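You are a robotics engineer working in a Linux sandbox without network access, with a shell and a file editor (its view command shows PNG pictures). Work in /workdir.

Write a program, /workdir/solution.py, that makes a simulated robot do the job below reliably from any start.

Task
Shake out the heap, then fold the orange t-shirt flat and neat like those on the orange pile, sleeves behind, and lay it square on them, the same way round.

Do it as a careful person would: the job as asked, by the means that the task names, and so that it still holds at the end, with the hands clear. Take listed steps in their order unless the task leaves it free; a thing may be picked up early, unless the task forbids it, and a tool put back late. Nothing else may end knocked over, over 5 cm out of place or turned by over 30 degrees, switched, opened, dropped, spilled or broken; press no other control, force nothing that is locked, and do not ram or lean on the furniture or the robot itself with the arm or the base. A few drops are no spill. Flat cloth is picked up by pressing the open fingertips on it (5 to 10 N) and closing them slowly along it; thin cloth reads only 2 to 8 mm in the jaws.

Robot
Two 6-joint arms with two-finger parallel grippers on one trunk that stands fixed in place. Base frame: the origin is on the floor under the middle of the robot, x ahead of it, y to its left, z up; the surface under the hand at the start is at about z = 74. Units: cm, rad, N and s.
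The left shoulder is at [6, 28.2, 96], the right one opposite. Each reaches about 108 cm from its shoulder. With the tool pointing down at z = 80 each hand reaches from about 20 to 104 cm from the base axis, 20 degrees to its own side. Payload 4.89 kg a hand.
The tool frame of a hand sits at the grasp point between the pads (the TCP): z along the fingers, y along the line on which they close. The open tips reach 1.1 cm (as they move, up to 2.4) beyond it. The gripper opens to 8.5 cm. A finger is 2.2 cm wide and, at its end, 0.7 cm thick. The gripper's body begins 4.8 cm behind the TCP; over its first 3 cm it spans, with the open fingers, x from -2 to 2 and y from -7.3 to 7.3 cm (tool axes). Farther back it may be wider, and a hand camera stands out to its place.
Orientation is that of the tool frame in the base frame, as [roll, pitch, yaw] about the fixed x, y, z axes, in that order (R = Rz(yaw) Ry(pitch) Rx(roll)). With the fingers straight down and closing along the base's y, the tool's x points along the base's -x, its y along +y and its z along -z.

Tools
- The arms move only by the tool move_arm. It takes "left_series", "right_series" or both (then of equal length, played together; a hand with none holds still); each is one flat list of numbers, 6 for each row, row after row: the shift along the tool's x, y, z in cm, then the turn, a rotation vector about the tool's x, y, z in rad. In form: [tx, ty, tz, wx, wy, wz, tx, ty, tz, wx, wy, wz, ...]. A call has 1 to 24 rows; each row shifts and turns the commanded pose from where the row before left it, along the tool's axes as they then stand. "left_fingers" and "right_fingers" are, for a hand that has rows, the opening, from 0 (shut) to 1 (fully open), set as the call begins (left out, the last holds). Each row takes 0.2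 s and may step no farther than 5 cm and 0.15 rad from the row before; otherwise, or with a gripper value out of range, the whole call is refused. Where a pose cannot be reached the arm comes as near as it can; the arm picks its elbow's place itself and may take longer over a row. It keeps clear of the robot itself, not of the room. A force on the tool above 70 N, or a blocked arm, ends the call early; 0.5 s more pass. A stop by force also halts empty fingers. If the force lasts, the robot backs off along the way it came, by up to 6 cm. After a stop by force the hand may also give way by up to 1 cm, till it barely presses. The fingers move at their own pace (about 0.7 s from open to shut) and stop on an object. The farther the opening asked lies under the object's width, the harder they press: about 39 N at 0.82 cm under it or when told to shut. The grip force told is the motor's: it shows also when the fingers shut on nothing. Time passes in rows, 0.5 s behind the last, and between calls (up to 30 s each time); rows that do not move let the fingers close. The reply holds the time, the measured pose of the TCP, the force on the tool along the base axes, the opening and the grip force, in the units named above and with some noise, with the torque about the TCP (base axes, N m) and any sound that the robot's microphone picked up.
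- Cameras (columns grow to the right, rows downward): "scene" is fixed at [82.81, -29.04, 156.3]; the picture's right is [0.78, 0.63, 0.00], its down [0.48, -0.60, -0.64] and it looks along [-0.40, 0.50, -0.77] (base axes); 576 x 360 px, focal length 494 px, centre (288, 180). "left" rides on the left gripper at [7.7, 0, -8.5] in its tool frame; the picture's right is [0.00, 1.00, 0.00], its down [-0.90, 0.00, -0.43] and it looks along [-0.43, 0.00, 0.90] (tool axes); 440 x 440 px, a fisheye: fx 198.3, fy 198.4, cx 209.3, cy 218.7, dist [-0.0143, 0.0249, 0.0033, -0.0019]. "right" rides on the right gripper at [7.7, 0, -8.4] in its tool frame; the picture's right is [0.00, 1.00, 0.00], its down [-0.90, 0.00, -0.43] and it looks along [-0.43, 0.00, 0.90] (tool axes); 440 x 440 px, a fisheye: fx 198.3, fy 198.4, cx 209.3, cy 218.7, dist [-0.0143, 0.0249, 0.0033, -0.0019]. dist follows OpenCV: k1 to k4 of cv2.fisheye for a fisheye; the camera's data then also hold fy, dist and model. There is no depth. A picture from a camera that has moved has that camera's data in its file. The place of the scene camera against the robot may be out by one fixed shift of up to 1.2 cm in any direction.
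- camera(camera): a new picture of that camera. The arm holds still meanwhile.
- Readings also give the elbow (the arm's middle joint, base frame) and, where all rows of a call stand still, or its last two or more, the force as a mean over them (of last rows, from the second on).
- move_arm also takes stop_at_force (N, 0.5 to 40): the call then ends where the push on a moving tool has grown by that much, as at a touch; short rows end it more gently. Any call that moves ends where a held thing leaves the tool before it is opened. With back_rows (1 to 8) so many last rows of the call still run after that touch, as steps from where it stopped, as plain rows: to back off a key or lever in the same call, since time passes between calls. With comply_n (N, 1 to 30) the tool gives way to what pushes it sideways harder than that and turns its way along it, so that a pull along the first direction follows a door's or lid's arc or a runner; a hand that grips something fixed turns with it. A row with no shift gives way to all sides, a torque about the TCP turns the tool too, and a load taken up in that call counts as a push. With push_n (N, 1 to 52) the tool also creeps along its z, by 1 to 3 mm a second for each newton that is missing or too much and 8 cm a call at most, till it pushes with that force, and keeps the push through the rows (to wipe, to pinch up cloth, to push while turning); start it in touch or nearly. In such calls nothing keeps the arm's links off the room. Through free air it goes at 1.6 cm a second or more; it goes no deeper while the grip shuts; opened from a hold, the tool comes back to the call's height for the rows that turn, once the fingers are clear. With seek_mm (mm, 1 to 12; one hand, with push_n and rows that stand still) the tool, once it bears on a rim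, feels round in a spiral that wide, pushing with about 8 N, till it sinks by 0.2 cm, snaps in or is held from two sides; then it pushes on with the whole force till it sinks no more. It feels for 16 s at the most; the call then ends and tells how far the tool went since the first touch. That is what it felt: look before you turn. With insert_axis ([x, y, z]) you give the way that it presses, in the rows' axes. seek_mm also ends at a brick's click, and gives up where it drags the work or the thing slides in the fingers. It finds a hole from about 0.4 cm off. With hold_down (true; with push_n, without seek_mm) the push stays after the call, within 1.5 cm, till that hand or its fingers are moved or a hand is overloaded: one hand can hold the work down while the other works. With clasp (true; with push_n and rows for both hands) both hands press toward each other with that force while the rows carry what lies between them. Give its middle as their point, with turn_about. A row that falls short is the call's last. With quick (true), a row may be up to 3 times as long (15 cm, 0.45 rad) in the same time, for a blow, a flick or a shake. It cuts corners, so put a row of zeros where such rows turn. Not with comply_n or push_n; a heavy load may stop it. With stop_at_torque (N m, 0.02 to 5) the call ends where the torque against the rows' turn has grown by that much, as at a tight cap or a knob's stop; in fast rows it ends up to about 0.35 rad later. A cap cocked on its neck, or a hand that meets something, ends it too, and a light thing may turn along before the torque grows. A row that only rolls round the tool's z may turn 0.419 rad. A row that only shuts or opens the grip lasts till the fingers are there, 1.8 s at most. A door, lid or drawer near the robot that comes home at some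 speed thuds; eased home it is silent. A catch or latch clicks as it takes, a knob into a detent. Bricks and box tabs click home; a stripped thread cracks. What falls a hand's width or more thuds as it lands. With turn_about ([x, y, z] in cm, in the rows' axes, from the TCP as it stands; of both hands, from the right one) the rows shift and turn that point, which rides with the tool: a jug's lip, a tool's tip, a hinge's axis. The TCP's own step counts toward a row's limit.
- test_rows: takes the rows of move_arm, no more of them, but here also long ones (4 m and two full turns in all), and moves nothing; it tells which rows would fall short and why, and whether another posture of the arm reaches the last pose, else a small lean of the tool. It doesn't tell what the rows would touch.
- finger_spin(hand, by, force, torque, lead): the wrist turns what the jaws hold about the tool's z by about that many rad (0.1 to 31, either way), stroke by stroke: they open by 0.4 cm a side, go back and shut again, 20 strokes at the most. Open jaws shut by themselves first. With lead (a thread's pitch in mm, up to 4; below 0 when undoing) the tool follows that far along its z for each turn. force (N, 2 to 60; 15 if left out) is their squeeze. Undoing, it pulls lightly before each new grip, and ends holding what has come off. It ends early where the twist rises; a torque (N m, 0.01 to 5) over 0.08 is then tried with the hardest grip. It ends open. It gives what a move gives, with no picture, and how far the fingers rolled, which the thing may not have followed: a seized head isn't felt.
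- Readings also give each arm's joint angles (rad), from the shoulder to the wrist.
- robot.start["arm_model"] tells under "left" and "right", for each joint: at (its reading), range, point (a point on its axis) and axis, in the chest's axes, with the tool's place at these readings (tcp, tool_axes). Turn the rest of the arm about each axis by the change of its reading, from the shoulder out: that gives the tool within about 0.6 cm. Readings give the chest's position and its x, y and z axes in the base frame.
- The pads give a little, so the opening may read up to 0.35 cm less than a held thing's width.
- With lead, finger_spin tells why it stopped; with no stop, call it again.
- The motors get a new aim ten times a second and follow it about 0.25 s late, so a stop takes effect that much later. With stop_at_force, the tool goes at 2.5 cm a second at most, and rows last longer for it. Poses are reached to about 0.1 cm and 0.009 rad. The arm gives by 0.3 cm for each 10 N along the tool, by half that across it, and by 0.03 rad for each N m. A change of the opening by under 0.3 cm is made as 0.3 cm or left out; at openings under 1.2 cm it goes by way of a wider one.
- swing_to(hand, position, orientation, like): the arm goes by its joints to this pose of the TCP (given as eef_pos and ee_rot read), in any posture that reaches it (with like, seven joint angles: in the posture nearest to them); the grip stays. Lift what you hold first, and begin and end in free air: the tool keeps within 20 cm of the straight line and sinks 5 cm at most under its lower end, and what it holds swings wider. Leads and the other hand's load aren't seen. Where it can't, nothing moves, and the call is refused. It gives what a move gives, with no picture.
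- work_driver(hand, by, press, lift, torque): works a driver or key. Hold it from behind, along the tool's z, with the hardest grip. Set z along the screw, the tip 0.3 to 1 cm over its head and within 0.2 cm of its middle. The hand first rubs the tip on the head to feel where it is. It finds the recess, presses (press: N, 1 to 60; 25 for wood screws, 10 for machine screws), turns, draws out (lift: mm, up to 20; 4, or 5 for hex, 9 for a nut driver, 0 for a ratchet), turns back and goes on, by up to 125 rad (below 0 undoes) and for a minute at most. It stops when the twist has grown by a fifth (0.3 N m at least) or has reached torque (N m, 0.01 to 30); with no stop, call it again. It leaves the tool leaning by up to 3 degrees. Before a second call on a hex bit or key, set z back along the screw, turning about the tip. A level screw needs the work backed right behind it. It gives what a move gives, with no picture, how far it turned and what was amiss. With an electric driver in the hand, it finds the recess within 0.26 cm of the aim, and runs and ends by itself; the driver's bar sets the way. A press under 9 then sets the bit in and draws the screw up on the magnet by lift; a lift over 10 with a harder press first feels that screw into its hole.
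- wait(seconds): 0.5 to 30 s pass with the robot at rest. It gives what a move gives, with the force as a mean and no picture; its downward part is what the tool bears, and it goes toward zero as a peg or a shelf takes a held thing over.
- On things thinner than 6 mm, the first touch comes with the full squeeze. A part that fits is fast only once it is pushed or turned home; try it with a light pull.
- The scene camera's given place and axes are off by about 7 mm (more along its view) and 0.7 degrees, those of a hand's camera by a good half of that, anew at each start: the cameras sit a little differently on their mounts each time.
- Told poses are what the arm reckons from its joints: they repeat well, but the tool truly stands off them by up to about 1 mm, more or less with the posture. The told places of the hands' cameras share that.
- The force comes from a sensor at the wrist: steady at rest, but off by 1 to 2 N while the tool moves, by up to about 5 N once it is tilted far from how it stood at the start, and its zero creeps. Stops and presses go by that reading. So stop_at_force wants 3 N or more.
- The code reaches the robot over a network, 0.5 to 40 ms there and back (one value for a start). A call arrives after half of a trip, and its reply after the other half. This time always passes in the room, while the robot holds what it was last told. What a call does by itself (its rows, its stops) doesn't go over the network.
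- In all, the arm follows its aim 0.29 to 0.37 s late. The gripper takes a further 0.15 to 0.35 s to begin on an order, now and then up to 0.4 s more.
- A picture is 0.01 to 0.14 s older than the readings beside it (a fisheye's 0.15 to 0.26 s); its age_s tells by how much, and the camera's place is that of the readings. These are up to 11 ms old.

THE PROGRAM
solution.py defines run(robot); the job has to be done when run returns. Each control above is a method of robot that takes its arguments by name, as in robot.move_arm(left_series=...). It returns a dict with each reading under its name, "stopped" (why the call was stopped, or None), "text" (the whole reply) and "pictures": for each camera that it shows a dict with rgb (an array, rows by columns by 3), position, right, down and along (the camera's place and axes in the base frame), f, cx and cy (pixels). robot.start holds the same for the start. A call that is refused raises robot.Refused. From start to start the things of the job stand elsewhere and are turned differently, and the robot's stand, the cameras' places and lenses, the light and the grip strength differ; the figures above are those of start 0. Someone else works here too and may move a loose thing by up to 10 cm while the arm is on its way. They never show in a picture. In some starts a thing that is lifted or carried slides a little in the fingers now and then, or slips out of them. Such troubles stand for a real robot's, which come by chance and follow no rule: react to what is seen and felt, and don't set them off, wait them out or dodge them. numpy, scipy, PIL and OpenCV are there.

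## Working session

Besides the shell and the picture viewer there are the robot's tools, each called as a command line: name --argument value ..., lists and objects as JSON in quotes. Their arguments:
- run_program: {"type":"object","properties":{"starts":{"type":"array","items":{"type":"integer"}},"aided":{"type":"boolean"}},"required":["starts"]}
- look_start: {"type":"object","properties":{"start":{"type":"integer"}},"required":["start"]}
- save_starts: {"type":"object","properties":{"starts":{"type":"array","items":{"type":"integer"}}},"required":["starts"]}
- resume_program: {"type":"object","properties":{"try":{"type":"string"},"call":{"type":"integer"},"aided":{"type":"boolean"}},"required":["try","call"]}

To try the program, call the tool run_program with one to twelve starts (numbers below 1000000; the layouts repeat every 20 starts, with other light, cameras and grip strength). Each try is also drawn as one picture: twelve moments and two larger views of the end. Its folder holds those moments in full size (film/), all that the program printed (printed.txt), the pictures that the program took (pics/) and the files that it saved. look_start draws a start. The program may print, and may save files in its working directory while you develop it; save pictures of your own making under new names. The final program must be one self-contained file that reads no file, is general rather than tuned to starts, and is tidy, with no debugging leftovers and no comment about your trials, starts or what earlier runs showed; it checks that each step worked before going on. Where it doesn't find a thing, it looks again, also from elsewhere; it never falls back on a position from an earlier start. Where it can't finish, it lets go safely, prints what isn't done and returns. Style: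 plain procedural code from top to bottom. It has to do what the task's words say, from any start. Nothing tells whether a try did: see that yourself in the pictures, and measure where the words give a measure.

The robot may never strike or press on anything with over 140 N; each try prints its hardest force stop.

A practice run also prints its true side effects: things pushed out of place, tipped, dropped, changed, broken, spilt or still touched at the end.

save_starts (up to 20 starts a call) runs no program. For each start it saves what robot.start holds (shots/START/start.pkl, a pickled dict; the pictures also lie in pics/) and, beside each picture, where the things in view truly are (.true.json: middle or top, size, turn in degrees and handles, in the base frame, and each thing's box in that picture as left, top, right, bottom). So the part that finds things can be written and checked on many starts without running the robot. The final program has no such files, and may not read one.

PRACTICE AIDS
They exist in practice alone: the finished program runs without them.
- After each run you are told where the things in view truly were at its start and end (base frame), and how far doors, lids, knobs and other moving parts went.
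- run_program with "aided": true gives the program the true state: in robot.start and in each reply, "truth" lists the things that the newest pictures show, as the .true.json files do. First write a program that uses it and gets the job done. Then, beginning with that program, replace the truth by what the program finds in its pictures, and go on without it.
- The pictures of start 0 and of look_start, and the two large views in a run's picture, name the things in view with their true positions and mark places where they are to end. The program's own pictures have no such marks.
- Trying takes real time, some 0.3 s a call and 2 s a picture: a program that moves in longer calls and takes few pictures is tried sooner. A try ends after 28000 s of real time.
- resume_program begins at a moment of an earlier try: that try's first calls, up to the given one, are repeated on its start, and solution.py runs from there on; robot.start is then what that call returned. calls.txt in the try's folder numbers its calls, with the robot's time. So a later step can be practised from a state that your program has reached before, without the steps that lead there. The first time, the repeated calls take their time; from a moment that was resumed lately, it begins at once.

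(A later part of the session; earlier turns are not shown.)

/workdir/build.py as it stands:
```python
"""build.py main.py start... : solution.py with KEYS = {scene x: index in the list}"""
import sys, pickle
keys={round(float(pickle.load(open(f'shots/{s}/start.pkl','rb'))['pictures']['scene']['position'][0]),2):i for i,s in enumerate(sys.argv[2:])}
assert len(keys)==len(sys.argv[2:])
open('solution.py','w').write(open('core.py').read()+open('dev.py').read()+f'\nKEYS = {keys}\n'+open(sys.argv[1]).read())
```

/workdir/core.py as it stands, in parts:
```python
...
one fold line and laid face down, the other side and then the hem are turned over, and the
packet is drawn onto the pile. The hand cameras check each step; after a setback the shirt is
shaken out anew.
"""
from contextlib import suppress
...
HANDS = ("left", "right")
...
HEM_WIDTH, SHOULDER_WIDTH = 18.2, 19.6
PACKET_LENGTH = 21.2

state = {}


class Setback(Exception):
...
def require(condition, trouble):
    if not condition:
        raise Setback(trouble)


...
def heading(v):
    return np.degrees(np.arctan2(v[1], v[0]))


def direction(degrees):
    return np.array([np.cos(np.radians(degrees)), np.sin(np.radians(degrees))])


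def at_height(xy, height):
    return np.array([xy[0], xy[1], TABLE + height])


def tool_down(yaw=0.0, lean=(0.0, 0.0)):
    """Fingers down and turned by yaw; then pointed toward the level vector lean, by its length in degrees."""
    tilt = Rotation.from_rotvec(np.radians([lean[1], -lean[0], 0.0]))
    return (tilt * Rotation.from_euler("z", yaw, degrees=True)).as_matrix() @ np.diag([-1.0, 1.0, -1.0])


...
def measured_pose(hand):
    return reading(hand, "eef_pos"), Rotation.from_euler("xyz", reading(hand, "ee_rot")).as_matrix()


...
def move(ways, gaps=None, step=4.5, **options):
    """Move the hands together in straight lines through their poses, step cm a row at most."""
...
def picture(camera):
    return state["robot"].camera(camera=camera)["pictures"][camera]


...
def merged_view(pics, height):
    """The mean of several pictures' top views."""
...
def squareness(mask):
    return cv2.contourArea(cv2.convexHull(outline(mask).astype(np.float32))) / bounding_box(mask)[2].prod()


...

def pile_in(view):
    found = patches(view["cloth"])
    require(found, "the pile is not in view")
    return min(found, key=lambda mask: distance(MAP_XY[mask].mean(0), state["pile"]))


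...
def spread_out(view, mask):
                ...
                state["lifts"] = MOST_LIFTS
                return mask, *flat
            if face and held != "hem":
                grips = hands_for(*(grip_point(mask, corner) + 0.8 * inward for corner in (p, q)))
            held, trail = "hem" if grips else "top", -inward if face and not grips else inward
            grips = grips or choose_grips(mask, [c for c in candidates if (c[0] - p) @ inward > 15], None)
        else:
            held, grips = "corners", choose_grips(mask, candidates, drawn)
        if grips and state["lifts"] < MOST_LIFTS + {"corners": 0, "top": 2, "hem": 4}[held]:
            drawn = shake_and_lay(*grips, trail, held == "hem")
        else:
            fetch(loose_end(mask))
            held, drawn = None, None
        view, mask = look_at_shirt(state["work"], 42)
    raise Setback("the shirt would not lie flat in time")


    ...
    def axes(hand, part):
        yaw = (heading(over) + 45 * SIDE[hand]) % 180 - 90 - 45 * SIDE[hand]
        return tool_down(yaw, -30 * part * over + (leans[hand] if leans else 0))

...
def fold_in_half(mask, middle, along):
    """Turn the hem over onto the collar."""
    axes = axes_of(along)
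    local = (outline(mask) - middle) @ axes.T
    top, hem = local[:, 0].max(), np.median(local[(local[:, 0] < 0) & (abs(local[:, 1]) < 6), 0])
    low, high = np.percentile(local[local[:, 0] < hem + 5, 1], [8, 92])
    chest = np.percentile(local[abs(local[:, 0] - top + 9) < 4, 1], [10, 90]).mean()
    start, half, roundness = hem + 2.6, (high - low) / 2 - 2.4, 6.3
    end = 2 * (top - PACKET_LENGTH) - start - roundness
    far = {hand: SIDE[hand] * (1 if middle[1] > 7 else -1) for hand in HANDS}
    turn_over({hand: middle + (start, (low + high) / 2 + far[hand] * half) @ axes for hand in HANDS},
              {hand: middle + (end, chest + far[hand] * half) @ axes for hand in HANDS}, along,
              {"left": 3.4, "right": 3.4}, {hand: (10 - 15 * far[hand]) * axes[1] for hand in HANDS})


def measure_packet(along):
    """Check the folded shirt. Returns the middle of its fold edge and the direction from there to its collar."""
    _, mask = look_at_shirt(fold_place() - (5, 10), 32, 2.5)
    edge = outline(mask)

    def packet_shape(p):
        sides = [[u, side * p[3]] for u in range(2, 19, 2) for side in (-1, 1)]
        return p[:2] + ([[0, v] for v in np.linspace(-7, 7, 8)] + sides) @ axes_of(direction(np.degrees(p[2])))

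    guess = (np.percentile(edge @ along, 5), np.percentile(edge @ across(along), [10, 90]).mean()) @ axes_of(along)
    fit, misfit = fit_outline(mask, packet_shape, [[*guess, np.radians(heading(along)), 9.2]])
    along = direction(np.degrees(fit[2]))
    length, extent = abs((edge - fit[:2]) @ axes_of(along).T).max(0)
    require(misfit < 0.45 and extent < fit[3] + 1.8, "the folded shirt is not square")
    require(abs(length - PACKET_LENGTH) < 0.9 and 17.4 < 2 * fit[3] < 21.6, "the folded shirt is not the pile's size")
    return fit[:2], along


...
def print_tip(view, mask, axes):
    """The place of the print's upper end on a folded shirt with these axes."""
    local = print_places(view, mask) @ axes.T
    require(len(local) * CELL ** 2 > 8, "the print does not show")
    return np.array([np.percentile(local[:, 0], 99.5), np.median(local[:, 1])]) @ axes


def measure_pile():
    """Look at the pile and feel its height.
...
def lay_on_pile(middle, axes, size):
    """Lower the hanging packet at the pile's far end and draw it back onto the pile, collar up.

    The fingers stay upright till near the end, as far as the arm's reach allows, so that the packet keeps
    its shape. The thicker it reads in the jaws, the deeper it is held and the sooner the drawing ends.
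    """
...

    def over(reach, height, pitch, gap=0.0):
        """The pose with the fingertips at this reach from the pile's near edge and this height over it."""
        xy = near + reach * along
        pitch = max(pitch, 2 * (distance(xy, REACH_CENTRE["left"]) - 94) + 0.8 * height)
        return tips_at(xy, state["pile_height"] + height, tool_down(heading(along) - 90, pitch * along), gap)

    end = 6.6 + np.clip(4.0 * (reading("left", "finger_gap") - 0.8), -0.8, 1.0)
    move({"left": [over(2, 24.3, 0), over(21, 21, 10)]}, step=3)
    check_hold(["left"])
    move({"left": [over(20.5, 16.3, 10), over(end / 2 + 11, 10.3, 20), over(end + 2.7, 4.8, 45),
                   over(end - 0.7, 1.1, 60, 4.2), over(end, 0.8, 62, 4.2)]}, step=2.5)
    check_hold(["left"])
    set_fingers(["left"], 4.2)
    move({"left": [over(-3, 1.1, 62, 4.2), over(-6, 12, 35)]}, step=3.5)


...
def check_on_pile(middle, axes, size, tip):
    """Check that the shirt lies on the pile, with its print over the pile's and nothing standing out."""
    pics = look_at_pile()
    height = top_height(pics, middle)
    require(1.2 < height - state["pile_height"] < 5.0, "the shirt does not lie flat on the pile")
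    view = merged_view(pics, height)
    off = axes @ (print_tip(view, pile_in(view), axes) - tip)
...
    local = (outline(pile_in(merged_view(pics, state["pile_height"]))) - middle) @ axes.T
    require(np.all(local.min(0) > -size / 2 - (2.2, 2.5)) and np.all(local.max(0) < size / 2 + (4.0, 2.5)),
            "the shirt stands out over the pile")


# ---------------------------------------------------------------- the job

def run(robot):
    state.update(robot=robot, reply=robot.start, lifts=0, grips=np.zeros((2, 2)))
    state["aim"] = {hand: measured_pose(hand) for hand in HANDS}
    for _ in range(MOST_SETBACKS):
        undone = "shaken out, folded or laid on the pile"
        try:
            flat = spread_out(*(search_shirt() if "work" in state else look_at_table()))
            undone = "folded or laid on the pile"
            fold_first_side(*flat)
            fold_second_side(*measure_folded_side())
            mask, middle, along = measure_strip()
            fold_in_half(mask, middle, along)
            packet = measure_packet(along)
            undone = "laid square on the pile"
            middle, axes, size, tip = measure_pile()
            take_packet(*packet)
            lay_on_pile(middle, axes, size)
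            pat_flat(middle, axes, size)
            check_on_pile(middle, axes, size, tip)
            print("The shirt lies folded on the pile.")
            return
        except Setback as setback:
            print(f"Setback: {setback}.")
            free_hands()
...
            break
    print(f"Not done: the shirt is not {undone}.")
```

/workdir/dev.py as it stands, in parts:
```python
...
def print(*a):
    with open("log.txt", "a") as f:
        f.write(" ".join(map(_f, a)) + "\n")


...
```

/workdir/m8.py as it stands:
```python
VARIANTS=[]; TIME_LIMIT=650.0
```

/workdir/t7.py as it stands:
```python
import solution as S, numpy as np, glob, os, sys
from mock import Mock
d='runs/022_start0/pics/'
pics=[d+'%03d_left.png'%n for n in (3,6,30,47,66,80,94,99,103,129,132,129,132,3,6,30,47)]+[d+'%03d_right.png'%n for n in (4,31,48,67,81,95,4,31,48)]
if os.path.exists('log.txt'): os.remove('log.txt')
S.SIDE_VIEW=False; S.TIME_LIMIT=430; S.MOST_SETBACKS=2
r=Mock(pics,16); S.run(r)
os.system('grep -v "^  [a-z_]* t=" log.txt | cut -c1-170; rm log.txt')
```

View /workdir/viz/z.png

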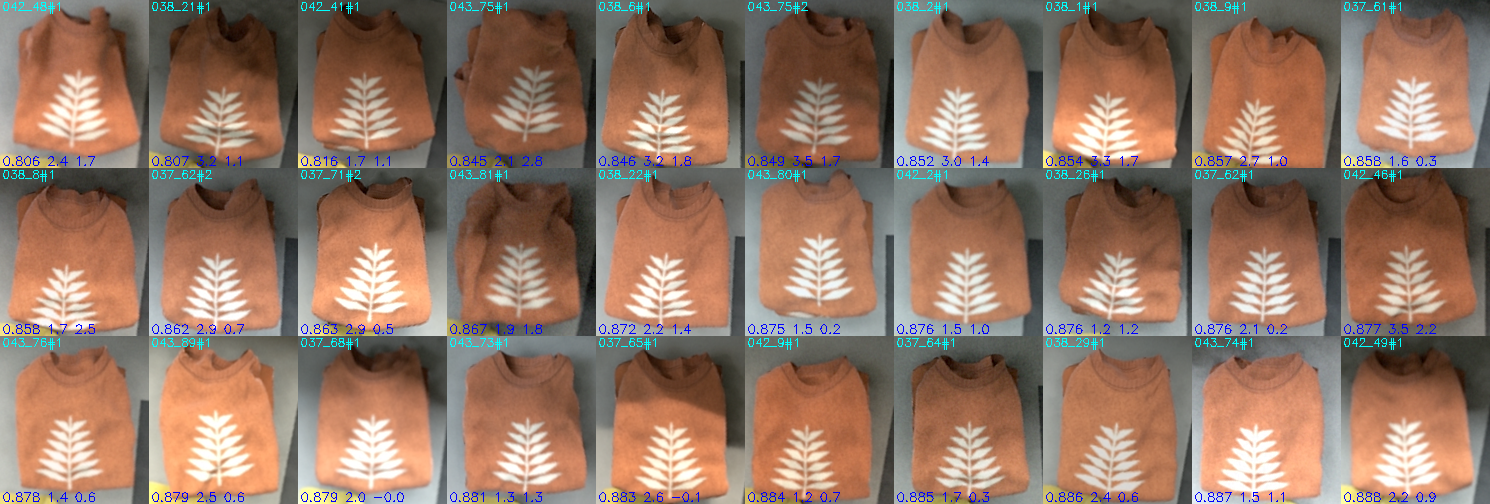

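```bash
cd /workdir && cp core.py core_v7.py && python3 - <<'E'
s=open('core.py').read()
def rep(a,b):
    global s
    assert s.count(a)==1,(a,s.count(a))
    s=s.replace(a,b)
rep('''packet is drawn onto the pile. The hand cameras check each step; after a setback the shirt is
shaken out anew.
''','''packet is drawn onto the pile. The hand cameras check each step; after a setback the shirt is
shaken out anew, and the next attempt allows for the misses that were measured.
''')
rep('''PACKET_LENGTH = 21.2
''','''PACKET_LENGTH = 21.2
# Where the print's tip lies against the pile's when the edges meet: toward the collar, and sideways.
PRINT_OFFSET = np.array([1.2, 0.0])
''')
rep('''def pile_in(view):''','''def look_down_on_pile():
    """A picture from right above the pile, with the left hand turned so that its camera stands farthest out."""
    move({"left": [(at_height((min(state["pile"][0] - 7, 84), state["pile"][1] - 3.3), 30), tool_down(-155))]}, step=10)
    move({"left": [state["aim"]["left"]]})
    return picture("left")


def pile_in(view):''')
rep('{"corners": 0, "top": 2, "hem": 4}','{"corners": 0, "top": 4, "hem": 6}')
rep('''    start, half, roundness = hem + 2.6, (high - low) / 2 - 2.4, 6.3
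    end = 2 * (top - PACKET_LENGTH) - start - roundness
''','''    start, half, roundness = hem + 2.6, (high - low) / 2 - 2.4, 5.3
    end = 2 * (top - PACKET_LENGTH + state["length_miss"]) - start - roundness
''')
rep('''    require(abs(length - PACKET_LENGTH) < 0.9 and''','''    state["length_miss"] = np.clip(state["length_miss"] + 0.7 * (length - PACKET_LENGTH), -1.2, 1.2)
    require(abs(length - PACKET_LENGTH) < 0.9 and''')
rep('''    near, along = middle - size[0] / 2 * axes[0], direction(heading(axes[0]) + 2)
''','''    near, along = middle - (state["place_miss"] + (size[0] / 2, 0)) @ axes, direction(heading(axes[0]) + 2)
''')
rep("end = 6.6 + np.clip","end = 5.9 + np.clip")
rep('''    """Check that the shirt lies on the pile, with its print over the pile's and nothing standing out."""''',
'''    """Check that the shirt lies on the pile, with its print over the pile's, nothing standing out and square."""''')
rep('''    off = axes @ (print_tip(view, pile_in(view), axes) - tip)
    require(0 < off[0] < 2.6 and abs(off[1]) < 1.9, "the shirt does not lie square on the pile")
''','''    miss = axes @ (print_tip(view, pile_in(view), axes) - tip) - PRINT_OFFSET
    state["place_miss"] = np.clip(state["place_miss"] + 0.5 * miss, -1.2, 1.2)
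    require(np.all(abs(miss) < (1.6, 1.9)), "the shirt does not lie over the pile's middle")
''')
rep('''            "the shirt stands out over the pile")
''','''            "the shirt stands out over the pile")
    from_above = pile_in(merged_view([look_down_on_pile()], state["pile_height"] + 1))
    require(squareness(from_above) > 0.868, "the shirt has lost its square shape")
''')
rep('''lifts=0, grips=np.zeros((2, 2)))''','''lifts=0, grips=np.zeros((2, 2)), length_miss=0.0, place_miss=np.zeros(2))''')
rep('''    state.update(robot=robot, reply=robot.start, lifts=0, grips=np.zeros((2, 2)), length_miss=0.0, place_miss=np.zeros(2))
    state["aim"] = {hand: measured_pose(hand) for hand in HANDS}
''','''    state.update(robot=robot, reply=robot.start, lifts=0, grips=np.zeros((2, 2)))
    state.update(aim={hand: measured_pose(hand) for hand in HANDS}, length_miss=0.0, place_miss=np.zeros(2))
''')
open('core.py','w').write(s)
E
awk 'length>120{print FILENAME": "FNR": "length}' core.py; sed -n '/^def look_down_on_pile/,/^def pile_in/p;/^def fold_in_half/,/^# ------.*the pile/p;/^def lay_on_pile/,$p' core.py
```

```text
def look_down_on_pile():
    """A picture from right above the pile, with the left hand turned so that its camera stands farthest out."""
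    move({"left": [(at_height((min(state["pile"][0] - 7, 84), state["pile"][1] - 3.3), 30), tool_down(-155))]}, step=10)
    move({"left": [state["aim"]["left"]]})
    return picture("left")


def pile_in(view):
def fold_in_half(mask, middle, along):
    """Turn the hem over onto the collar."""
    axes = axes_of(along)
    local = (outline(mask) - middle) @ axes.T
    top, hem = local[:, 0].max(), np.median(local[(local[:, 0] < 0) & (abs(local[:, 1]) < 6), 0])
    low, high = np.percentile(local[local[:, 0] < hem + 5, 1], [8, 92])
    chest = np.percentile(local[abs(local[:, 0] - top + 9) < 4, 1], [10, 90]).mean()
    start, half, roundness = hem + 2.6, (high - low) / 2 - 2.4, 5.3
    end = 2 * (top - PACKET_LENGTH + state["length_miss"]) - start - roundness
    far = {hand: SIDE[hand] * (1 if middle[1] > 7 else -1) for hand in HANDS}
    turn_over({hand: middle + (start, (low + high) / 2 + far[hand] * half) @ axes for hand in HANDS},
              {hand: middle + (end, chest + far[hand] * half) @ axes for hand in HANDS}, along,
              {"left": 3.4, "right": 3.4}, {hand: (10 - 15 * far[hand]) * axes[1] for hand in HANDS})


def measure_packet(along):
    """Check the folded shirt. Returns the middle of its fold edge and the direction from there to its collar."""
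    _, mask = look_at_shirt(fold_place() - (5, 10), 32, 2.5)
    edge = outline(mask)

    def packet_shape(p):
        sides = [[u, side * p[3]] for u in range(2, 19, 2) for side in (-1, 1)]
        return p[:2] + ([[0, v] for v in np.linspace(-7, 7, 8)] + sides) @ axes_of(direction(np.degrees(p[2])))

    guess = (np.percentile(edge @ along, 5), np.percentile(edge @ across(along), [10, 90]).mean()) @ axes_of(along)
    fit, misfit = fit_outline(mask, packet_shape, [[*guess, np.radians(heading(along)), 9.2]])
    along = direction(np.degrees(fit[2]))
    length, extent = abs((edge - fit[:2]) @ axes_of(along).T).max(0)
    require(misfit < 0.45 and extent < fit[3] + 1.8, "the folded shirt is not square")
    state["length_miss"] = np.clip(state["length_miss"] + 0.7 * (length - PACKET_LENGTH), -1.2, 1.2)
    require(abs(length - PACKET_LENGTH) < 0.9 and 17.4 < 2 * fit[3] < 21.6, "the folded shirt is not the pile's size")
    return fit[:2], along


# ---------------------------------------------------------------- the pile
def lay_on_pile(middle, axes, size):
    """Lower the hanging packet at the pile's far end and draw it back onto the pile, collar up.

    The fingers stay upright till near the end, as far as the arm's reach allows, so that the packet keeps
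    its shape. The thicker it reads in the jaws, the deeper it is held and the sooner the drawing ends.
    """
    near, along = middle - (state["place_miss"] + (size[0] / 2, 0)) @ axes, direction(heading(axes[0]) + 2)

    def over(reach, height, pitch, gap=0.0):
        """The pose with the fingertips at this reach from the pile's near edge and this height over it."""
        xy = near + reach * along
        pitch = max(pitch, 2 * (distance(xy, REACH_CENTRE["left"]) - 94) + 0.8 * height)
        return tips_at(xy, state["pile_height"] + height, tool_down(heading(along) - 90, pitch * along), gap)

    end = 5.9 + np.clip(4.0 * (reading("left", "finger_gap") - 0.8), -0.8, 1.0)
    move({"left": [over(2, 24.3, 0), over(21, 21, 10)]}, step=3)
    check_hold(["left"])
    move({"left": [over(20.5, 16.3, 10), over(end / 2 + 11, 10.3, 20), over(end + 2.7, 4.8, 45),
                   over(end - 0.7, 1.1, 60, 4.2), over(end, 0.8, 62, 4.2)]}, step=2.5)
    check_hold(["left"])
    set_fingers(["left"], 4.2)
    move({"left": [over(-3, 1.1, 62, 4.2), over(-6, 12, 35)]}, step=3.5)


def pat_flat(middle, axes, size):
    """Press the shirt on the pile lightly with the open fingertips, from its fold toward its collar."""
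    for reach in (3, 9, 15.5):
        press_on("left", middle + (reach - size[0] / 2) * axes[0], tool_down(heading(axes[0]), 20 * axes[0]),
                 state["pile_height"] + 6, state["pile_height"] + 0.6, 8)
        lift("left", 10)


def check_on_pile(middle, axes, size, tip):
    """Check that the shirt lies on the pile, with its print over the pile's, nothing standing out and square."""
    pics = look_at_pile()
    height = top_height(pics, middle)
    require(1.2 < height - state["pile_height"] < 5.0, "the shirt does not lie flat on the pile")
    view = merged_view(pics, height)
    miss = axes @ (print_tip(view, pile_in(view), axes) - tip) - PRINT_OFFSET
    state["place_miss"] = np.clip(state["place_miss"] + 0.5 * miss, -1.2, 1.2)
    require(np.all(abs(miss) < (1.6, 1.9)), "the shirt does not lie over the pile's middle")
    local = (outline(pile_in(merged_view(pics, state["pile_height"]))) - middle) @ axes.T
    require(np.all(local.min(0) > -size / 2 - (2.2, 2.5)) and np.all(local.max(0) < size / 2 + (4.0, 2.5)),
            "the shirt stands out over the pile")
    from_above = pile_in(merged_view([look_down_on_pile()], state["pile_height"] + 1))
    require(squareness(from_above) > 0.868, "the shirt has lost its square shape")


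# ---------------------------------------------------------------- the job

def run(robot):
    state.update(robot=robot, reply=robot.start, lifts=0, grips=np.zeros((2, 2)))
    state.update(aim={hand: measured_pose(hand) for hand in HANDS}, length_miss=0.0, place_miss=np.zeros(2))
    for _ in range(MOST_SETBACKS):
        undone = "shaken out, folded or laid on the pile"
        try:
            flat = spread_out(*(search_shirt() if "work" in state else look_at_table()))
            undone = "folded or laid on the pile"
            fold_first_side(*flat)
            fold_second_side(*measure_folded_side())
            mask, middle, along = measure_strip()
            fold_in_half(mask, middle, along)
            packet = measure_packet(along)
            undone = "laid square on the pile"
            middle, axes, size, tip = measure_pile()
            take_packet(*packet)
            lay_on_pile(middle, axes, size)
            pat_flat(middle, axes, size)
            check_on_pile(middle, axes, size, tip)
            print("The shirt lies folded on the pile.")
            return
        except Setback as setback:
            print(f"Setback: {setback}.")
            free_hands()
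        if state["reply"]["time"] > TIME_LIMIT - 400:
            break
    print(f"Not done: the shirt is not {undone}.")
```

```bash
cd /workdir && python3 - <<'E'
import pickle,numpy as np,core as C
D=pickle.load(open('landed.pkl','rb'))
for o in D:
    if o['name']<'042': continue
    L=o['L']; C.state.update(pile=L['c']+L['meas']@L['A'],reply={'stopped':1},place_miss=np.zeros(2))
    C.look_at_pile=lambda: o['before']; C.press_on=lambda *a: L['h']; C.lift=lambda *a: None
    m=C.measure_pile(); C.look_at_pile=lambda: o['after']; C.look_down_on_pile=lambda: o['top']
    try: C.check_on_pile(*m); r='ok'
    except C.Setback as e: r=str(e)[10:]
    print(o['name'],r,np.round(C.state['place_miss'],1),end=' | ')
E
echo; python3 build.py m8.py && timeout 300 python3 t7.py 0 2>&1 | tail -3; cp core.py solution.py
```

```text
042_0#1 ok [0.4 0.3] | 042_1#1 ok [0.  0.1] | 042_2#1 ok [ 0.6 -0.3] | 042_41#1 does not lie over the pile's middle [1.2 0.2] | 042_42#1 ok [-0.8  0.5] | 042_46#1 ok [0.5 0.3] | 042_48#1 does not lie over the pile's middle [ 1.2 -0.3] | 042_49#1 ok [0.6 0.4] | 042_6#1 ok [0.4 0.4] | 042_8#1 ok [-0.4  0.4] | 042_9#1 ok [0.4 0.7] | 043_72#1 ok [0.3 0.1] | 043_73#1 ok [ 0.3 -0.5] | 043_74#1 ok [-0.   0.6] | 043_75#1 does not lie over the pile's middle [ 1.2 -0.6] | 043_75#2 has lost its square shape [0.7 0.2] | 043_76#1 ok [0.4 0.3] | 043_77#1 ok [ 0.5 -0.1] | 043_78#1 does not lie over the pile's middle [-0.9 -0. ] | 043_78#2 ok [-0.2 -0.4] | 043_79#1 ok [-0.5 -0.3] | 043_80#1 does not lie over the pile's middle [1.2 0.1] | 043_81#1 does not lie over the pile's middle [ 0.9 -0.1] | 043_87#1 ok [ 0.2 -0.5] | 043_89#1 ok [ 0.8 -0. ] | 
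  check measure_packet False length=20.22 extent=9.23
Setback: the folded shirt is not the pile's size.
Not done: the shirt is not folded or laid on the pile.
```

run_program --starts '[122,123,124,127,129,132,133,134,135,136,137,139]' --aided false

```text
start 122: the program ran to its end; ended at 211 s after 116 calls; force stops 0; side effects: none; picture: runs/045_start122/film.png
truly, at the start (base frame, cm): orange t-shirt middle [54.8, 1.5, 77.6], its own corners (two of the hem, then the upper outer ends) [[48.8, 1.3, 74.4], [54.5, 1.9, 74.3], [58.2, -7.8, 74.3], [50.5, 8.6, 74.3]], the middle of its top edge [63.2, 0.1, 74.4], 19% lying open; clamp board middle [58.5, -33.5, 76.9], turned -90.0 degrees; blue clamp bar middle [74.7, -33.5, 74.7], turned -90.0 degrees; yellow napkin middle [57.4, 45.8, 76.1], its own corners [[53.3, 51.2, 74.0], [49.5, 39.9, 75.0], [55.0, 38.0, 74.1], [69.3, 56.1, 74.1]], 26% lying open; black knob nut middle [63.0, -52.7, 74.8], turned 90.0 degrees; round blue block middle [55.0, -53.5, 74.8], turned 90.0 degrees; shallow wooden tray middle [90.2, -32.4, 76.2], turned -87.0 degrees
truly, at the end (base frame, cm): orange t-shirt middle [83.9, 42.2, 79.5], its own corners (two of the hem, then the upper outer ends) [[94.0, 45.8, 78.5], [94.1, 40.0, 79.1], [84.3, 46.3, 79.1], [87.0, 36.8, 79.9]], the middle of its top edge [94.7, 43.1, 78.3], 25% lying open; folded orange t-shirt middle [85.8, 42.1, 77.1], turned -87.0 degrees; folded orange t-shirt middle [87.0, 42.7, 75.0], turned -89.0 degrees; yellow napkin middle [57.4, 45.9, 76.0], its own corners [[53.3, 51.2, 74.0], [49.5, 39.9, 75.0], [55.0, 38.0, 74.1], [69.3, 56.1, 74.1]], 26% lying open; clamp board middle [58.5, -33.5, 76.9], turned -90.0 degrees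; round blue block middle [55.0, -53.5, 74.8], turned 90.0 degrees; black knob nut middle [63.0, -52.7, 74.8], turned 90.0 degrees
The shirt lies folded on the pile.

start 123: the program ran to its end; ended at 281 s after 161 calls; force stops 0; side effects: none; picture: runs/045_start123/film.png
truly, at the start (base frame, cm): orange t-shirt middle [59.1, 5.5, 77.6], its own corners (two of the hem, then the upper outer ends) [[65.2, 5.7, 74.4], [59.5, 5.2, 74.3], [55.8, 14.8, 74.3], [63.5, -1.6, 74.3]], the middle of its top edge [50.8, 6.9, 74.2], 19% lying open; yellow napkin middle [62.4, 50.8, 76.1], its own corners [[58.3, 56.2, 74.0], [54.5, 44.9, 75.0], [60.0, 43.0, 74.1], [74.3, 61.1, 74.1]], 26% lying open; clamp board middle [63.5, -28.5, 76.9], turned -90.0 degrees; folded orange t-shirt middle [90.5, 49.3, 77.1], turned -81.0 degrees; folded orange t-shirt middle [91.6, 50.4, 75.0], turned -83.0 degrees; round blue block middle [60.0, -48.5, 74.8], turned 90.0 degrees; blue clamp bar middle [79.7, -28.5, 74.7], turned -90.0 degrees; black knob nut middle [68.0, -47.7, 74.8], turned 90.0 degrees
truly, at the end (base frame, cm): orange t-shirt middle [88.7, 49.4, 79.6], its own corners (two of the hem, then the upper outer ends) [[97.6, 55.4, 78.3], [98.4, 47.8, 78.9], [88.7, 53.1, 79.3], [93.0, 44.6, 80.0]], the middle of its top edge [100.3, 50.6, 78.3], 26% lying open; folded orange t-shirt middle [90.5, 49.3, 77.1], turned -81.0 degrees; folded orange t-shirt middle [91.6, 50.4, 75.0], turned -83.0 degrees; yellow napkin middle [62.4, 50.8, 76.0], its own corners [[58.3, 56.2, 74.1], [54.5, 44.9, 75.0], [60.0, 43.0, 74.1], [74.3, 61.1, 74.1]], 26% lying open; clamp board middle [63.5, -28.5, 76.9], turned -90.0 degrees
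The shirt lies folded on the pile.

start 124: the program ran to its end; ended at 1100 s after 606 calls; force stops 0; side effects: none; picture: runs/045_start124/film.png
truly, at the start (base frame, cm): orange t-shirt middle [59.1, -4.5, 77.6], its own corners (two of the hem, then the upper outer ends) [[65.2, -4.3, 74.4], [59.5, -4.8, 74.3], [55.8, 4.8, 74.3], [63.5, -11.6, 74.3]], the middle of its top edge [50.8, -3.1, 74.2], 19% lying open; yellow napkin middle [62.4, 40.8, 76.1], its own corners [[58.3, 46.2, 74.0], [54.5, 34.9, 75.0], [60.0, 33.0, 74.1], [74.3, 51.1, 74.1]], 26% lying open; clamp board middle [63.5, -38.5, 76.9], turned -90.0 degrees; blue clamp bar middle [79.7, -38.5, 74.7], turned -90.0 degrees; black knob nut middle [68.0, -57.7, 74.8], turned 90.0 degrees; black knob nut middle [74.5, -57.7, 74.8], turned 90.0 degrees; round blue block middle [60.0, -58.5, 74.8], turned 90.0 degrees
truly, at the end (base frame, cm): orange t-shirt middle [86.4, 39.2, 79.6], its own corners (two of the hem, then the upper outer ends) [[94.4, 42.4, 80.4], [94.9, 35.7, 79.0], [86.0, 41.9, 79.6], [89.3, 34.9, 80.1]], the middle of its top edge [97.7, 38.3, 78.3], 26% lying open; folded orange t-shirt middle [88.6, 39.2, 77.1], turned -93.0 degrees; folded orange t-shirt middle [89.6, 39.2, 75.0], turned -96.0 degrees; yellow napkin middle [62.4, 40.8, 76.1], its own corners [[58.3, 46.2, 74.0], [54.5, 34.8, 75.0], [60.0, 33.0, 74.1], [74.3, 51.1, 74.1]], 26% lying open; clamp board middle [63.5, -38.5, 76.9], turned -90.0 degrees
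Setback: the folded shirt is not the pile's size.
Setback: a move ended early (stopped in row 5 (right hand): the held thing left the tool; the commanded pose is now the measured one).
Setback: a move ended early (stopped in row 14 (right hand): the held thing left the tool; the commanded pose is now the measured one).
The shirt lies folded on the pile.

start 127: the program ran to its end; ended at 520 s after 297 calls; force stops 0; side effects: none; picture: runs/045_start127/film.png
truly, at the start (base frame, cm): orange t-shirt middle [59.1, 0.5, 77.6], its own corners (two of the hem, then the upper outer ends) [[65.2, 0.7, 74.4], [59.5, 0.2, 74.3], [55.8, 9.8, 74.3], [63.5, -6.6, 74.3]], the middle of its top edge [50.8, 1.9, 74.2], 19% lying open; clamp board middle [63.5, -33.5, 76.9], turned -90.0 degrees; yellow napkin middle [62.4, 45.8, 76.1], its own corners [[58.3, 51.2, 74.0], [54.5, 39.9, 75.0], [60.0, 38.0, 74.1], [74.3, 56.1, 74.1]], 26% lying open; blue clamp bar middle [79.7, -33.5, 74.7], turned -90.0 degrees; round blue block middle [60.0, -53.5, 74.8], turned 90.0 degrees; black knob nut middle [68.0, -52.7, 74.8], turned 90.0 degrees; black knob nut middle [74.5, -52.7, 74.8], turned 90.0 degrees; folded orange t-shirt middle [91.7, 44.3, 77.1], turned -85.0 degrees; folded orange t-shirt middle [92.9, 45.1, 75.0], turned -88.0 degrees; shallow wooden tray middle [95.6, -33.7, 76.2], turned -87.0 degrees
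truly, at the end (base frame, cm): orange t-shirt middle [90.3, 44.4, 79.6], its own corners (two of the hem, then the upper outer ends) [[99.5, 47.1, 79.2], [99.5, 42.6, 78.5], [91.3, 47.6, 79.4], [93.5, 39.6, 79.8]], the middle of its top edge [101.8, 44.7, 79.1], 27% lying open; folded orange t-shirt middle [91.7, 44.3, 77.1], turned -85.0 degrees; folded orange t-shirt middle [92.9, 45.1, 75.0], turned -88.0 degrees; yellow napkin middle [62.4, 45.9, 76.0], its own corners [[58.3, 51.2, 74.0], [54.5, 39.9, 75.0], [60.0, 38.0, 74.1], [74.3, 56.1, 74.1]], 26% lying open; clamp board middle [63.5, -33.5, 76.9], turned -90.0 degrees
Setback: the shirt has lost its square shape.
The shirt lies folded on the pile.

start 129: the program ran to its end; ended at 517 s after 286 calls; force stops 0; side effects: none; picture: runs/045_start129/film.png
truly, at the start (base frame, cm): orange t-shirt middle [64.8, 1.5, 77.6], its own corners (two of the hem, then the upper outer ends) [[58.8, 1.3, 74.4], [64.5, 1.9, 74.3], [68.2, -7.8, 74.3], [60.5, 8.6, 74.3]], the middle of its top edge [73.2, 0.1, 74.4], 19% lying open; clamp board middle [68.5, -33.5, 76.9], turned -90.0 degrees; round blue block middle [65.0, -53.5, 74.8], turned 90.0 degrees; blue clamp bar middle [84.7, -33.5, 74.7], turned -90.0 degrees; black knob nut middle [73.0, -52.7, 74.8], turned 90.0 degrees; yellow napkin middle [67.4, 45.8, 76.1], its own corners [[63.3, 51.2, 74.0], [59.5, 39.9, 75.0], [65.0, 38.0, 74.1], [79.3, 56.1, 74.1]], 26% lying open; black knob nut middle [79.5, -52.7, 74.8], turned 90.0 degrees
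truly, at the end (base frame, cm): orange t-shirt middle [91.0, 43.8, 79.8], its own corners (two of the hem, then the upper outer ends) [[99.4, 46.9, 79.0], [99.7, 42.4, 80.0], [91.7, 47.5, 79.3], [94.9, 39.3, 80.2]], the middle of its top edge [102.6, 45.6, 79.1], 25% lying open; folded orange t-shirt middle [93.3, 44.0, 77.1], turned -80.0 degrees; folded orange t-shirt middle [94.4, 45.2, 75.0], turned -83.0 degrees; yellow napkin middle [67.4, 45.8, 76.1], its own corners [[63.3, 51.2, 74.0], [59.5, 39.9, 75.0], [65.0, 38.0, 74.1], [79.3, 56.1, 74.1]], 26% lying open; clamp board middle [68.5, -33.5, 76.9], turned -90.0 degrees
Setback: the shirt does not lie over the pile's middle.
The shirt lies folded on the pile.

start 132: the program ran to its end; ended at 422 s after 237 calls; force stops 0; side effects: none; picture: runs/045_start132/film.png
truly, at the start (base frame, cm): orange t-shirt middle [59.8, 6.5, 77.6], its own corners (two of the hem, then the upper outer ends) [[53.8, 6.3, 74.4], [59.5, 6.8, 74.3], [63.2, -2.8, 74.3], [55.5, 13.6, 74.3]], the middle of its top edge [68.2, 5.1, 74.4], 19% lying open; clamp board middle [63.5, -28.5, 76.9], turned -90.0 degrees; blue clamp bar middle [79.7, -28.5, 74.7], turned -90.0 degrees; yellow napkin middle [62.4, 50.8, 76.1], its own corners [[58.3, 56.2, 74.0], [54.5, 44.9, 75.0], [60.0, 43.0, 74.1], [74.3, 61.1, 74.1]], 26% lying open; black knob nut middle [68.0, -47.7, 74.8], turned 90.0 degrees; round blue block middle [60.0, -48.5, 74.8], turned 90.0 degrees; black knob nut middle [74.5, -47.7, 74.8], turned 90.0 degrees; folded orange t-shirt middle [87.9, 48.3, 77.1], turned -86.0 degrees; folded orange t-shirt middle [89.1, 48.9, 75.0], turned -89.0 degrees
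truly, at the end (base frame, cm): orange t-shirt middle [85.7, 47.7, 79.6], its own corners (two of the hem, then the upper outer ends) [[92.2, 52.0, 78.6], [94.0, 44.2, 78.3], [85.6, 52.0, 79.3], [89.7, 42.4, 80.6]], the middle of its top edge [98.0, 47.3, 78.4], 27% lying open; folded orange t-shirt middle [87.9, 48.3, 77.1], turned -86.0 degrees; folded orange t-shirt middle [89.1, 48.9, 75.0], turned -89.0 degrees; yellow napkin middle [62.4, 50.8, 76.1], its own corners [[58.3, 56.2, 74.0], [54.5, 44.9, 75.0], [60.0, 43.0, 74.1], [74.3, 61.1, 74.1]], 26% lying open; clamp board middle [63.5, -28.5, 76.9], turned -90.0 degrees; round blue block middle [60.0, -48.5, 74.8], turned 90.0 degrees
Setback: the folded shirt is not the pile's size.
The shirt lies folded on the pile.

start 133: the program ran to its end; ended at 1047 s after 644 calls; force stops 1, the hardest at 72 N; side effects: none; picture: runs/045_start133/film.png
truly, at the start (base frame, cm): orange t-shirt middle [54.1, 0.5, 77.6], its own corners (two of the hem, then the upper outer ends) [[60.2, 0.7, 74.4], [54.5, 0.2, 74.3], [50.8, 9.8, 74.3], [58.5, -6.6, 74.3]], the middle of its top edge [45.8, 1.9, 74.2], 19% lying open; clamp board middle [58.5, -33.5, 76.9], turned -90.0 degrees; blue clamp bar middle [74.7, -33.5, 74.7], turned -90.0 degrees; yellow napkin middle [57.4, 45.8, 76.1], its own corners [[53.3, 51.2, 74.0], [49.5, 39.9, 75.0], [55.0, 38.0, 74.1], [69.3, 56.1, 74.1]], 26% lying open; shallow wooden tray middle [89.5, -36.6, 76.2], turned -92.0 degrees; black knob nut middle [63.0, -52.7, 74.8], turned 90.0 degrees; black knob nut middle [69.5, -52.7, 74.8], turned 90.0 degrees; folded orange t-shirt middle [84.5, 46.9, 77.1], turned -82.0 degrees; round blue block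 middle [55.0, -53.5, 74.8], turned 90.0 degrees; folded orange t-shirt middle [85.6, 47.9, 75.0], turned -85.0 degrees
truly, at the end (base frame, cm): orange t-shirt middle [54.5, 4.5, 75.8], its own corners (two of the hem, then the upper outer ends) [[45.7, 11.8, 75.6], [57.3, 12.3, 74.3], [42.1, 4.7, 74.1], [78.3, 1.2, 74.3]], the middle of its top edge [53.4, -3.4, 75.1], 29% lying open; clamp board middle [58.5, -33.5, 76.9], turned -90.0 degrees; round blue block middle [55.0, -53.5, 74.8], turned 90.0 degrees; black knob nut middle [63.0, -52.7, 74.8], turned 90.0 degrees
the held thing left the tool; the commanded pose is now the measured one).
Setback: a move ended early (stopped in row 11 (right hand): the held thing left the tool; the commanded pose is now the measured one).
Setback: a move ended early (stopped in row 10 (right hand): the held thing left the tool; the commanded pose is now the measured one).
Setback: a move ended early (stopped in row 9 (left hand): the held thing left the tool; the commanded pose is now the measured one).
Setback: a move ended early (stopped in row 10 (left hand): the force on the tool passed its limit at 72 N (the readings are from after the stop); the commanded pose is now the measured one).
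Setback: a move ended early (stopped in row 9 (left hand): the held thing left the tool; the commanded pose is now the measured one).
Setback: a move ended early (stopped in row 10 (right hand): the held thing left the tool; the commanded pose is now the measured one).
Setback: a move ended early (stopped in row 11 (right hand): the held thing left the tool; the commanded pose is now the measured one).
Setback: a move ended early (stopped in row 10 (right hand): the held thing left the tool; the commanded pose is now the measured one).
Setback: a move ended early (stopped in row 12 (left hand): the held thing left the tool; the commanded pose is now the measured one).
Setback: a move ended early (stopped in row 9 (right hand): the held thing left the tool; the commanded pose is now the measured one).
Setback: a move ended early (stopped in row 12 (left hand): the held thing left the tool; the commanded pose is now the measured one).
Setback: a move ended early (stopped in row 8 (right hand): the held thing left the tool; the commanded pose is now the measured one).
Setback: a move ended early (stopped in row 9 (right hand): the held thing left the tool; the commanded pose is now the measured one).
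Setback: a move ended early (stopped in row 10 (right hand): the held thing left the tool; the commanded pose is now the measured one).
Setback: a move ended early (stopped in row 8 (right hand): the held thing left the tool; the commanded pose is now the measured one).
Setback: a move ended early (stopped in row 11 (right hand): the held thing left the tool; the commanded pose is now the measured one).
Setback: a move ended early (stopped in row 12 (right hand): the held thing left the tool; the commanded pose is now the measured one).
Not done: the shirt is not shaken out, folded or laid on the pile.

start 134: the program ran to its end; ended at 211 s after 117 calls; force stops 0; side effects: none; picture: runs/045_start134/film.png
truly, at the start (base frame, cm): orange t-shirt middle [59.8, -8.5, 77.6], its own corners (two of the hem, then the upper outer ends) [[53.8, -8.7, 74.4], [59.5, -8.2, 74.3], [63.2, -17.8, 74.3], [55.5, -1.4, 74.3]], the middle of its top edge [68.2, -9.9, 74.4], 19% lying open; clamp board middle [63.5, -43.5, 76.9], turned -90.0 degrees; blue clamp bar middle [79.7, -43.5, 74.7], turned -90.0 degrees; yellow napkin middle [62.4, 35.8, 76.1], its own corners [[58.3, 41.2, 74.0], [54.5, 29.9, 75.0], [60.0, 28.0, 74.1], [74.3, 46.1, 74.1]], 26% lying open; black knob nut middle [68.0, -62.7, 74.8], turned 90.0 degrees; round blue block middle [60.0, -63.5, 74.8], turned 90.0 degrees; black knob nut middle [74.5, -62.7, 74.8], turned 90.0 degrees; shallow wooden tray middle [95.3, -42.7, 76.2], turned -91.0 degrees
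truly, at the end (base frame, cm): orange t-shirt middle [87.2, 37.5, 79.6], its own corners (two of the hem, then the upper outer ends) [[96.9, 37.9, 78.8], [95.8, 32.9, 78.8], [89.2, 41.1, 79.1], [89.7, 33.1, 80.2]], the middle of its top edge [98.2, 34.8, 78.3], 26% lying open; folded orange t-shirt middle [89.6, 36.8, 77.1], turned -102.0 degrees; folded orange t-shirt middle [90.5, 36.7, 75.0], turned -105.0 degrees; yellow napkin middle [62.4, 35.8, 76.1], its own corners [[58.3, 41.2, 74.0], [54.5, 29.9, 75.0], [60.0, 28.0, 74.1], [74.3, 46.1, 74.1]], 26% lying open; clamp board middle [63.5, -43.5, 76.9], turned -90.0 degrees
The shirt lies folded on the pile.

start 135: the program ran to its end; ended at 1186 s after 638 calls; force stops 0; side effects: none; picture: runs/045_start135/film.png
truly, at the start (base frame, cm): orange t-shirt middle [54.1, 5.5, 77.6], its own corners (two of the hem, then the upper outer ends) [[60.2, 5.7, 74.4], [54.5, 5.2, 74.3], [50.8, 14.8, 74.3], [58.5, -1.6, 74.3]], the middle of its top edge [45.8, 6.9, 74.2], 19% lying open; clamp board middle [58.5, -28.5, 76.9], turned -90.0 degrees; yellow napkin middle [57.4, 50.8, 76.1], its own corners [[53.3, 56.2, 74.0], [49.5, 44.9, 75.0], [55.0, 43.0, 74.1], [69.3, 61.1, 74.1]], 26% lying open; folded orange t-shirt middle [83.8, 47.8, 77.1], turned -85.0 degrees; blue clamp bar middle [74.7, -28.5, 74.7], turned -90.0 degrees; folded orange t-shirt middle [85.0, 48.5, 75.0], turned -88.0 degrees; round blue block middle [55.0, -48.5, 74.8], turned 90.0 degrees; black knob nut middle [63.0, -47.7, 74.8], turned 90.0 degrees; black knob nut middle [69.5, -47.7, 74.8], turned 90.0 degrees
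truly, at the end (base frame, cm): orange t-shirt middle [81.0, 47.2, 79.6], its own corners (two of the hem, then the upper outer ends) [[90.6, 51.1, 79.1], [89.4, 45.2, 78.9], [82.4, 50.3, 79.4], [85.2, 41.8, 80.3]], the middle of its top edge [92.9, 47.3, 78.3], 27% lying open; folded orange t-shirt middle [83.8, 47.8, 77.1], turned -85.0 degrees; folded orange t-shirt middle [85.0, 48.5, 75.0], turned -88.0 degrees; yellow napkin middle [57.4, 50.8, 76.1], its own corners [[53.3, 56.2, 74.0], [49.5, 44.8, 75.0], [55.0, 43.0, 74.1], [69.3, 61.1, 74.1]], 26% lying open; clamp board middle [58.5, -28.5, 76.9], turned -90.0 degrees; round blue block middle [55.0, -48.5, 74.8], turned 90.0 degrees; black knob nut middle [63.0, -47.7, 74.8], turned 90.0 degrees
Setback: the folded shirt is not the pile's size.
Setback: the shirt does not lie over the pile's middle.
The shirt lies folded on the pile.

start 136: the program ran to its end; ended at 206 s after 116 calls; force stops 0; side effects: none; picture: runs/045_start136/film.png
truly, at the start (base frame, cm): orange t-shirt middle [59.8, 6.5, 77.6], its own corners (two of the hem, then the upper outer ends) [[53.8, 6.3, 74.4], [59.5, 6.8, 74.3], [63.2, -2.8, 74.3], [55.5, 13.6, 74.3]], the middle of its top edge [68.2, 5.1, 74.4], 19% lying open; clamp board middle [63.5, -28.5, 76.9], turned -90.0 degrees; yellow napkin middle [62.4, 50.8, 76.1], its own corners [[58.3, 56.2, 74.0], [54.5, 44.9, 75.0], [60.0, 43.0, 74.1], [74.3, 61.1, 74.1]], 26% lying open; blue clamp bar middle [79.7, -28.5, 74.7], turned -90.0 degrees; folded orange t-shirt middle [89.7, 47.7, 77.1], turned -85.0 degrees; round blue block middle [60.0, -48.5, 74.8], turned 90.0 degrees; black knob nut middle [68.0, -47.7, 74.8], turned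 90.0 degrees; folded orange t-shirt middle [90.9, 48.4, 75.0], turned -88.0 degrees; black knob nut middle [74.5, -47.7, 74.8], turned 90.0 degrees
truly, at the end (base frame, cm): orange t-shirt middle [87.0, 47.4, 79.6], its own corners (two of the hem, then the upper outer ends) [[96.5, 50.1, 79.1], [94.8, 46.1, 79.1], [87.7, 50.9, 79.2], [91.2, 43.8, 80.6]], the middle of its top edge [98.7, 48.5, 78.3], 27% lying open; folded orange t-shirt middle [89.7, 47.7, 77.1], turned -85.0 degrees; folded orange t-shirt middle [90.9, 48.4, 75.0], turned -88.0 degrees; yellow napkin middle [62.4, 50.8, 76.1], its own corners [[58.3, 56.2, 74.0], [54.5, 44.8, 75.0], [60.0, 43.0, 74.1], [74.3, 61.1, 74.1]], 26% lying open; clamp board middle [63.5, -28.5, 76.9], turned -90.0 degrees
The shirt lies folded on the pile.

start 137: the program ran to its end; ended at 227 s after 132 calls; force stops 0; side effects: none; picture: runs/045_start137/film.png
truly, at the start (base frame, cm): orange t-shirt middle [54.1, 0.5, 77.6], its own corners (two of the hem, then the upper outer ends) [[60.2, 0.7, 74.4], [54.5, 0.2, 74.3], [50.8, 9.8, 74.3], [58.5, -6.6, 74.3]], the middle of its top edge [45.8, 1.9, 74.2], 19% lying open; clamp board middle [58.5, -33.5, 76.9], turned -90.0 degrees; yellow napkin middle [57.4, 45.8, 76.1], its own corners [[53.3, 51.2, 74.0], [49.5, 39.9, 75.0], [55.0, 38.0, 74.1], [69.3, 56.1, 74.1]], 26% lying open; blue clamp bar middle [74.7, -33.5, 74.7], turned -90.0 degrees; black knob nut middle [63.0, -52.7, 74.8], turned 90.0 degrees; round blue block middle [55.0, -53.5, 74.8], turned 90.0 degrees; black knob nut middle [69.5, -52.7, 74.8], turned 90.0 degrees
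truly, at the end (base frame, cm): orange t-shirt middle [83.7, 45.3, 79.7], its own corners (two of the hem, then the upper outer ends) [[93.1, 48.6, 78.3], [92.6, 44.3, 79.9], [84.3, 48.4, 78.9], [87.2, 40.5, 80.5]], the middle of its top edge [93.7, 44.6, 78.5], 24% lying open; folded orange t-shirt middle [85.4, 45.4, 77.1], turned -87.0 degrees; folded orange t-shirt middle [86.5, 46.0, 75.0], turned -90.0 degrees; yellow napkin middle [57.4, 45.8, 76.1], its own corners [[53.3, 51.2, 74.0], [49.5, 39.9, 75.0], [55.0, 38.0, 74.1], [69.3, 56.1, 74.1]], 26% lying open; clamp board middle [58.5, -33.5, 76.9], turned -90.0 degrees; round blue block middle [55.0, -53.5, 74.8], turned 90.0 degrees
The shirt lies folded on the pile.

start 139: the program ran to its end; ended at 989 s after 552 calls; force stops 0; side effects: none; picture: runs/045_start139/film.png
truly, at the start (base frame, cm): orange t-shirt middle [54.8, 1.5, 77.6], its own corners (two of the hem, then the upper outer ends) [[48.8, 1.3, 74.4], [54.5, 1.8, 74.3], [58.2, -7.8, 74.3], [50.5, 8.6, 74.3]], the middle of its top edge [63.2, 0.1, 74.4], 19% lying open; yellow napkin middle [57.4, 45.8, 76.1], its own corners [[53.3, 51.2, 74.0], [49.5, 39.9, 75.0], [55.0, 38.0, 74.1], [69.3, 56.1, 74.1]], 26% lying open; folded orange t-shirt middle [84.4, 46.7, 77.1], turned -84.0 degrees; folded orange t-shirt middle [85.6, 47.5, 75.0], turned -87.0 degrees; clamp board middle [58.5, -33.5, 76.9], turned -90.0 degrees; blue clamp bar middle [74.7, -33.5, 74.7], turned -90.0 degrees
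truly, at the end (base frame, cm): orange t-shirt middle [82.9, 46.7, 79.7], its own corners (two of the hem, then the upper outer ends) [[91.9, 51.3, 78.7], [92.0, 45.7, 79.2], [83.2, 51.1, 79.1], [87.3, 42.5, 80.1]], the middle of its top edge [94.0, 47.2, 78.3], 26% lying open; folded orange t-shirt middle [84.4, 46.7, 77.1], turned -84.0 degrees; folded orange t-shirt middle [85.6, 47.5, 75.0], turned -87.0 degrees; yellow napkin middle [57.4, 45.8, 76.1], its own corners [[53.3, 51.2, 74.0], [49.5, 39.9, 75.0], [55.0, 38.0, 74.1], [69.3, 56.1, 74.1]], 26% lying open; clamp board middle [58.5, -33.5, 76.9], turned -90.0 degrees; round blue block middle [55.0, -53.5, 74.8], turned 90.0 degrees
Setback: the shirt does not lie over the pile's middle.
Setback: a move ended early (stopped in row 1 (left hand): the held thing left the tool; the commanded pose is now the measured one).
Setback: the shirt has lost its square shape.
The shirt lies folded on the pile.
```

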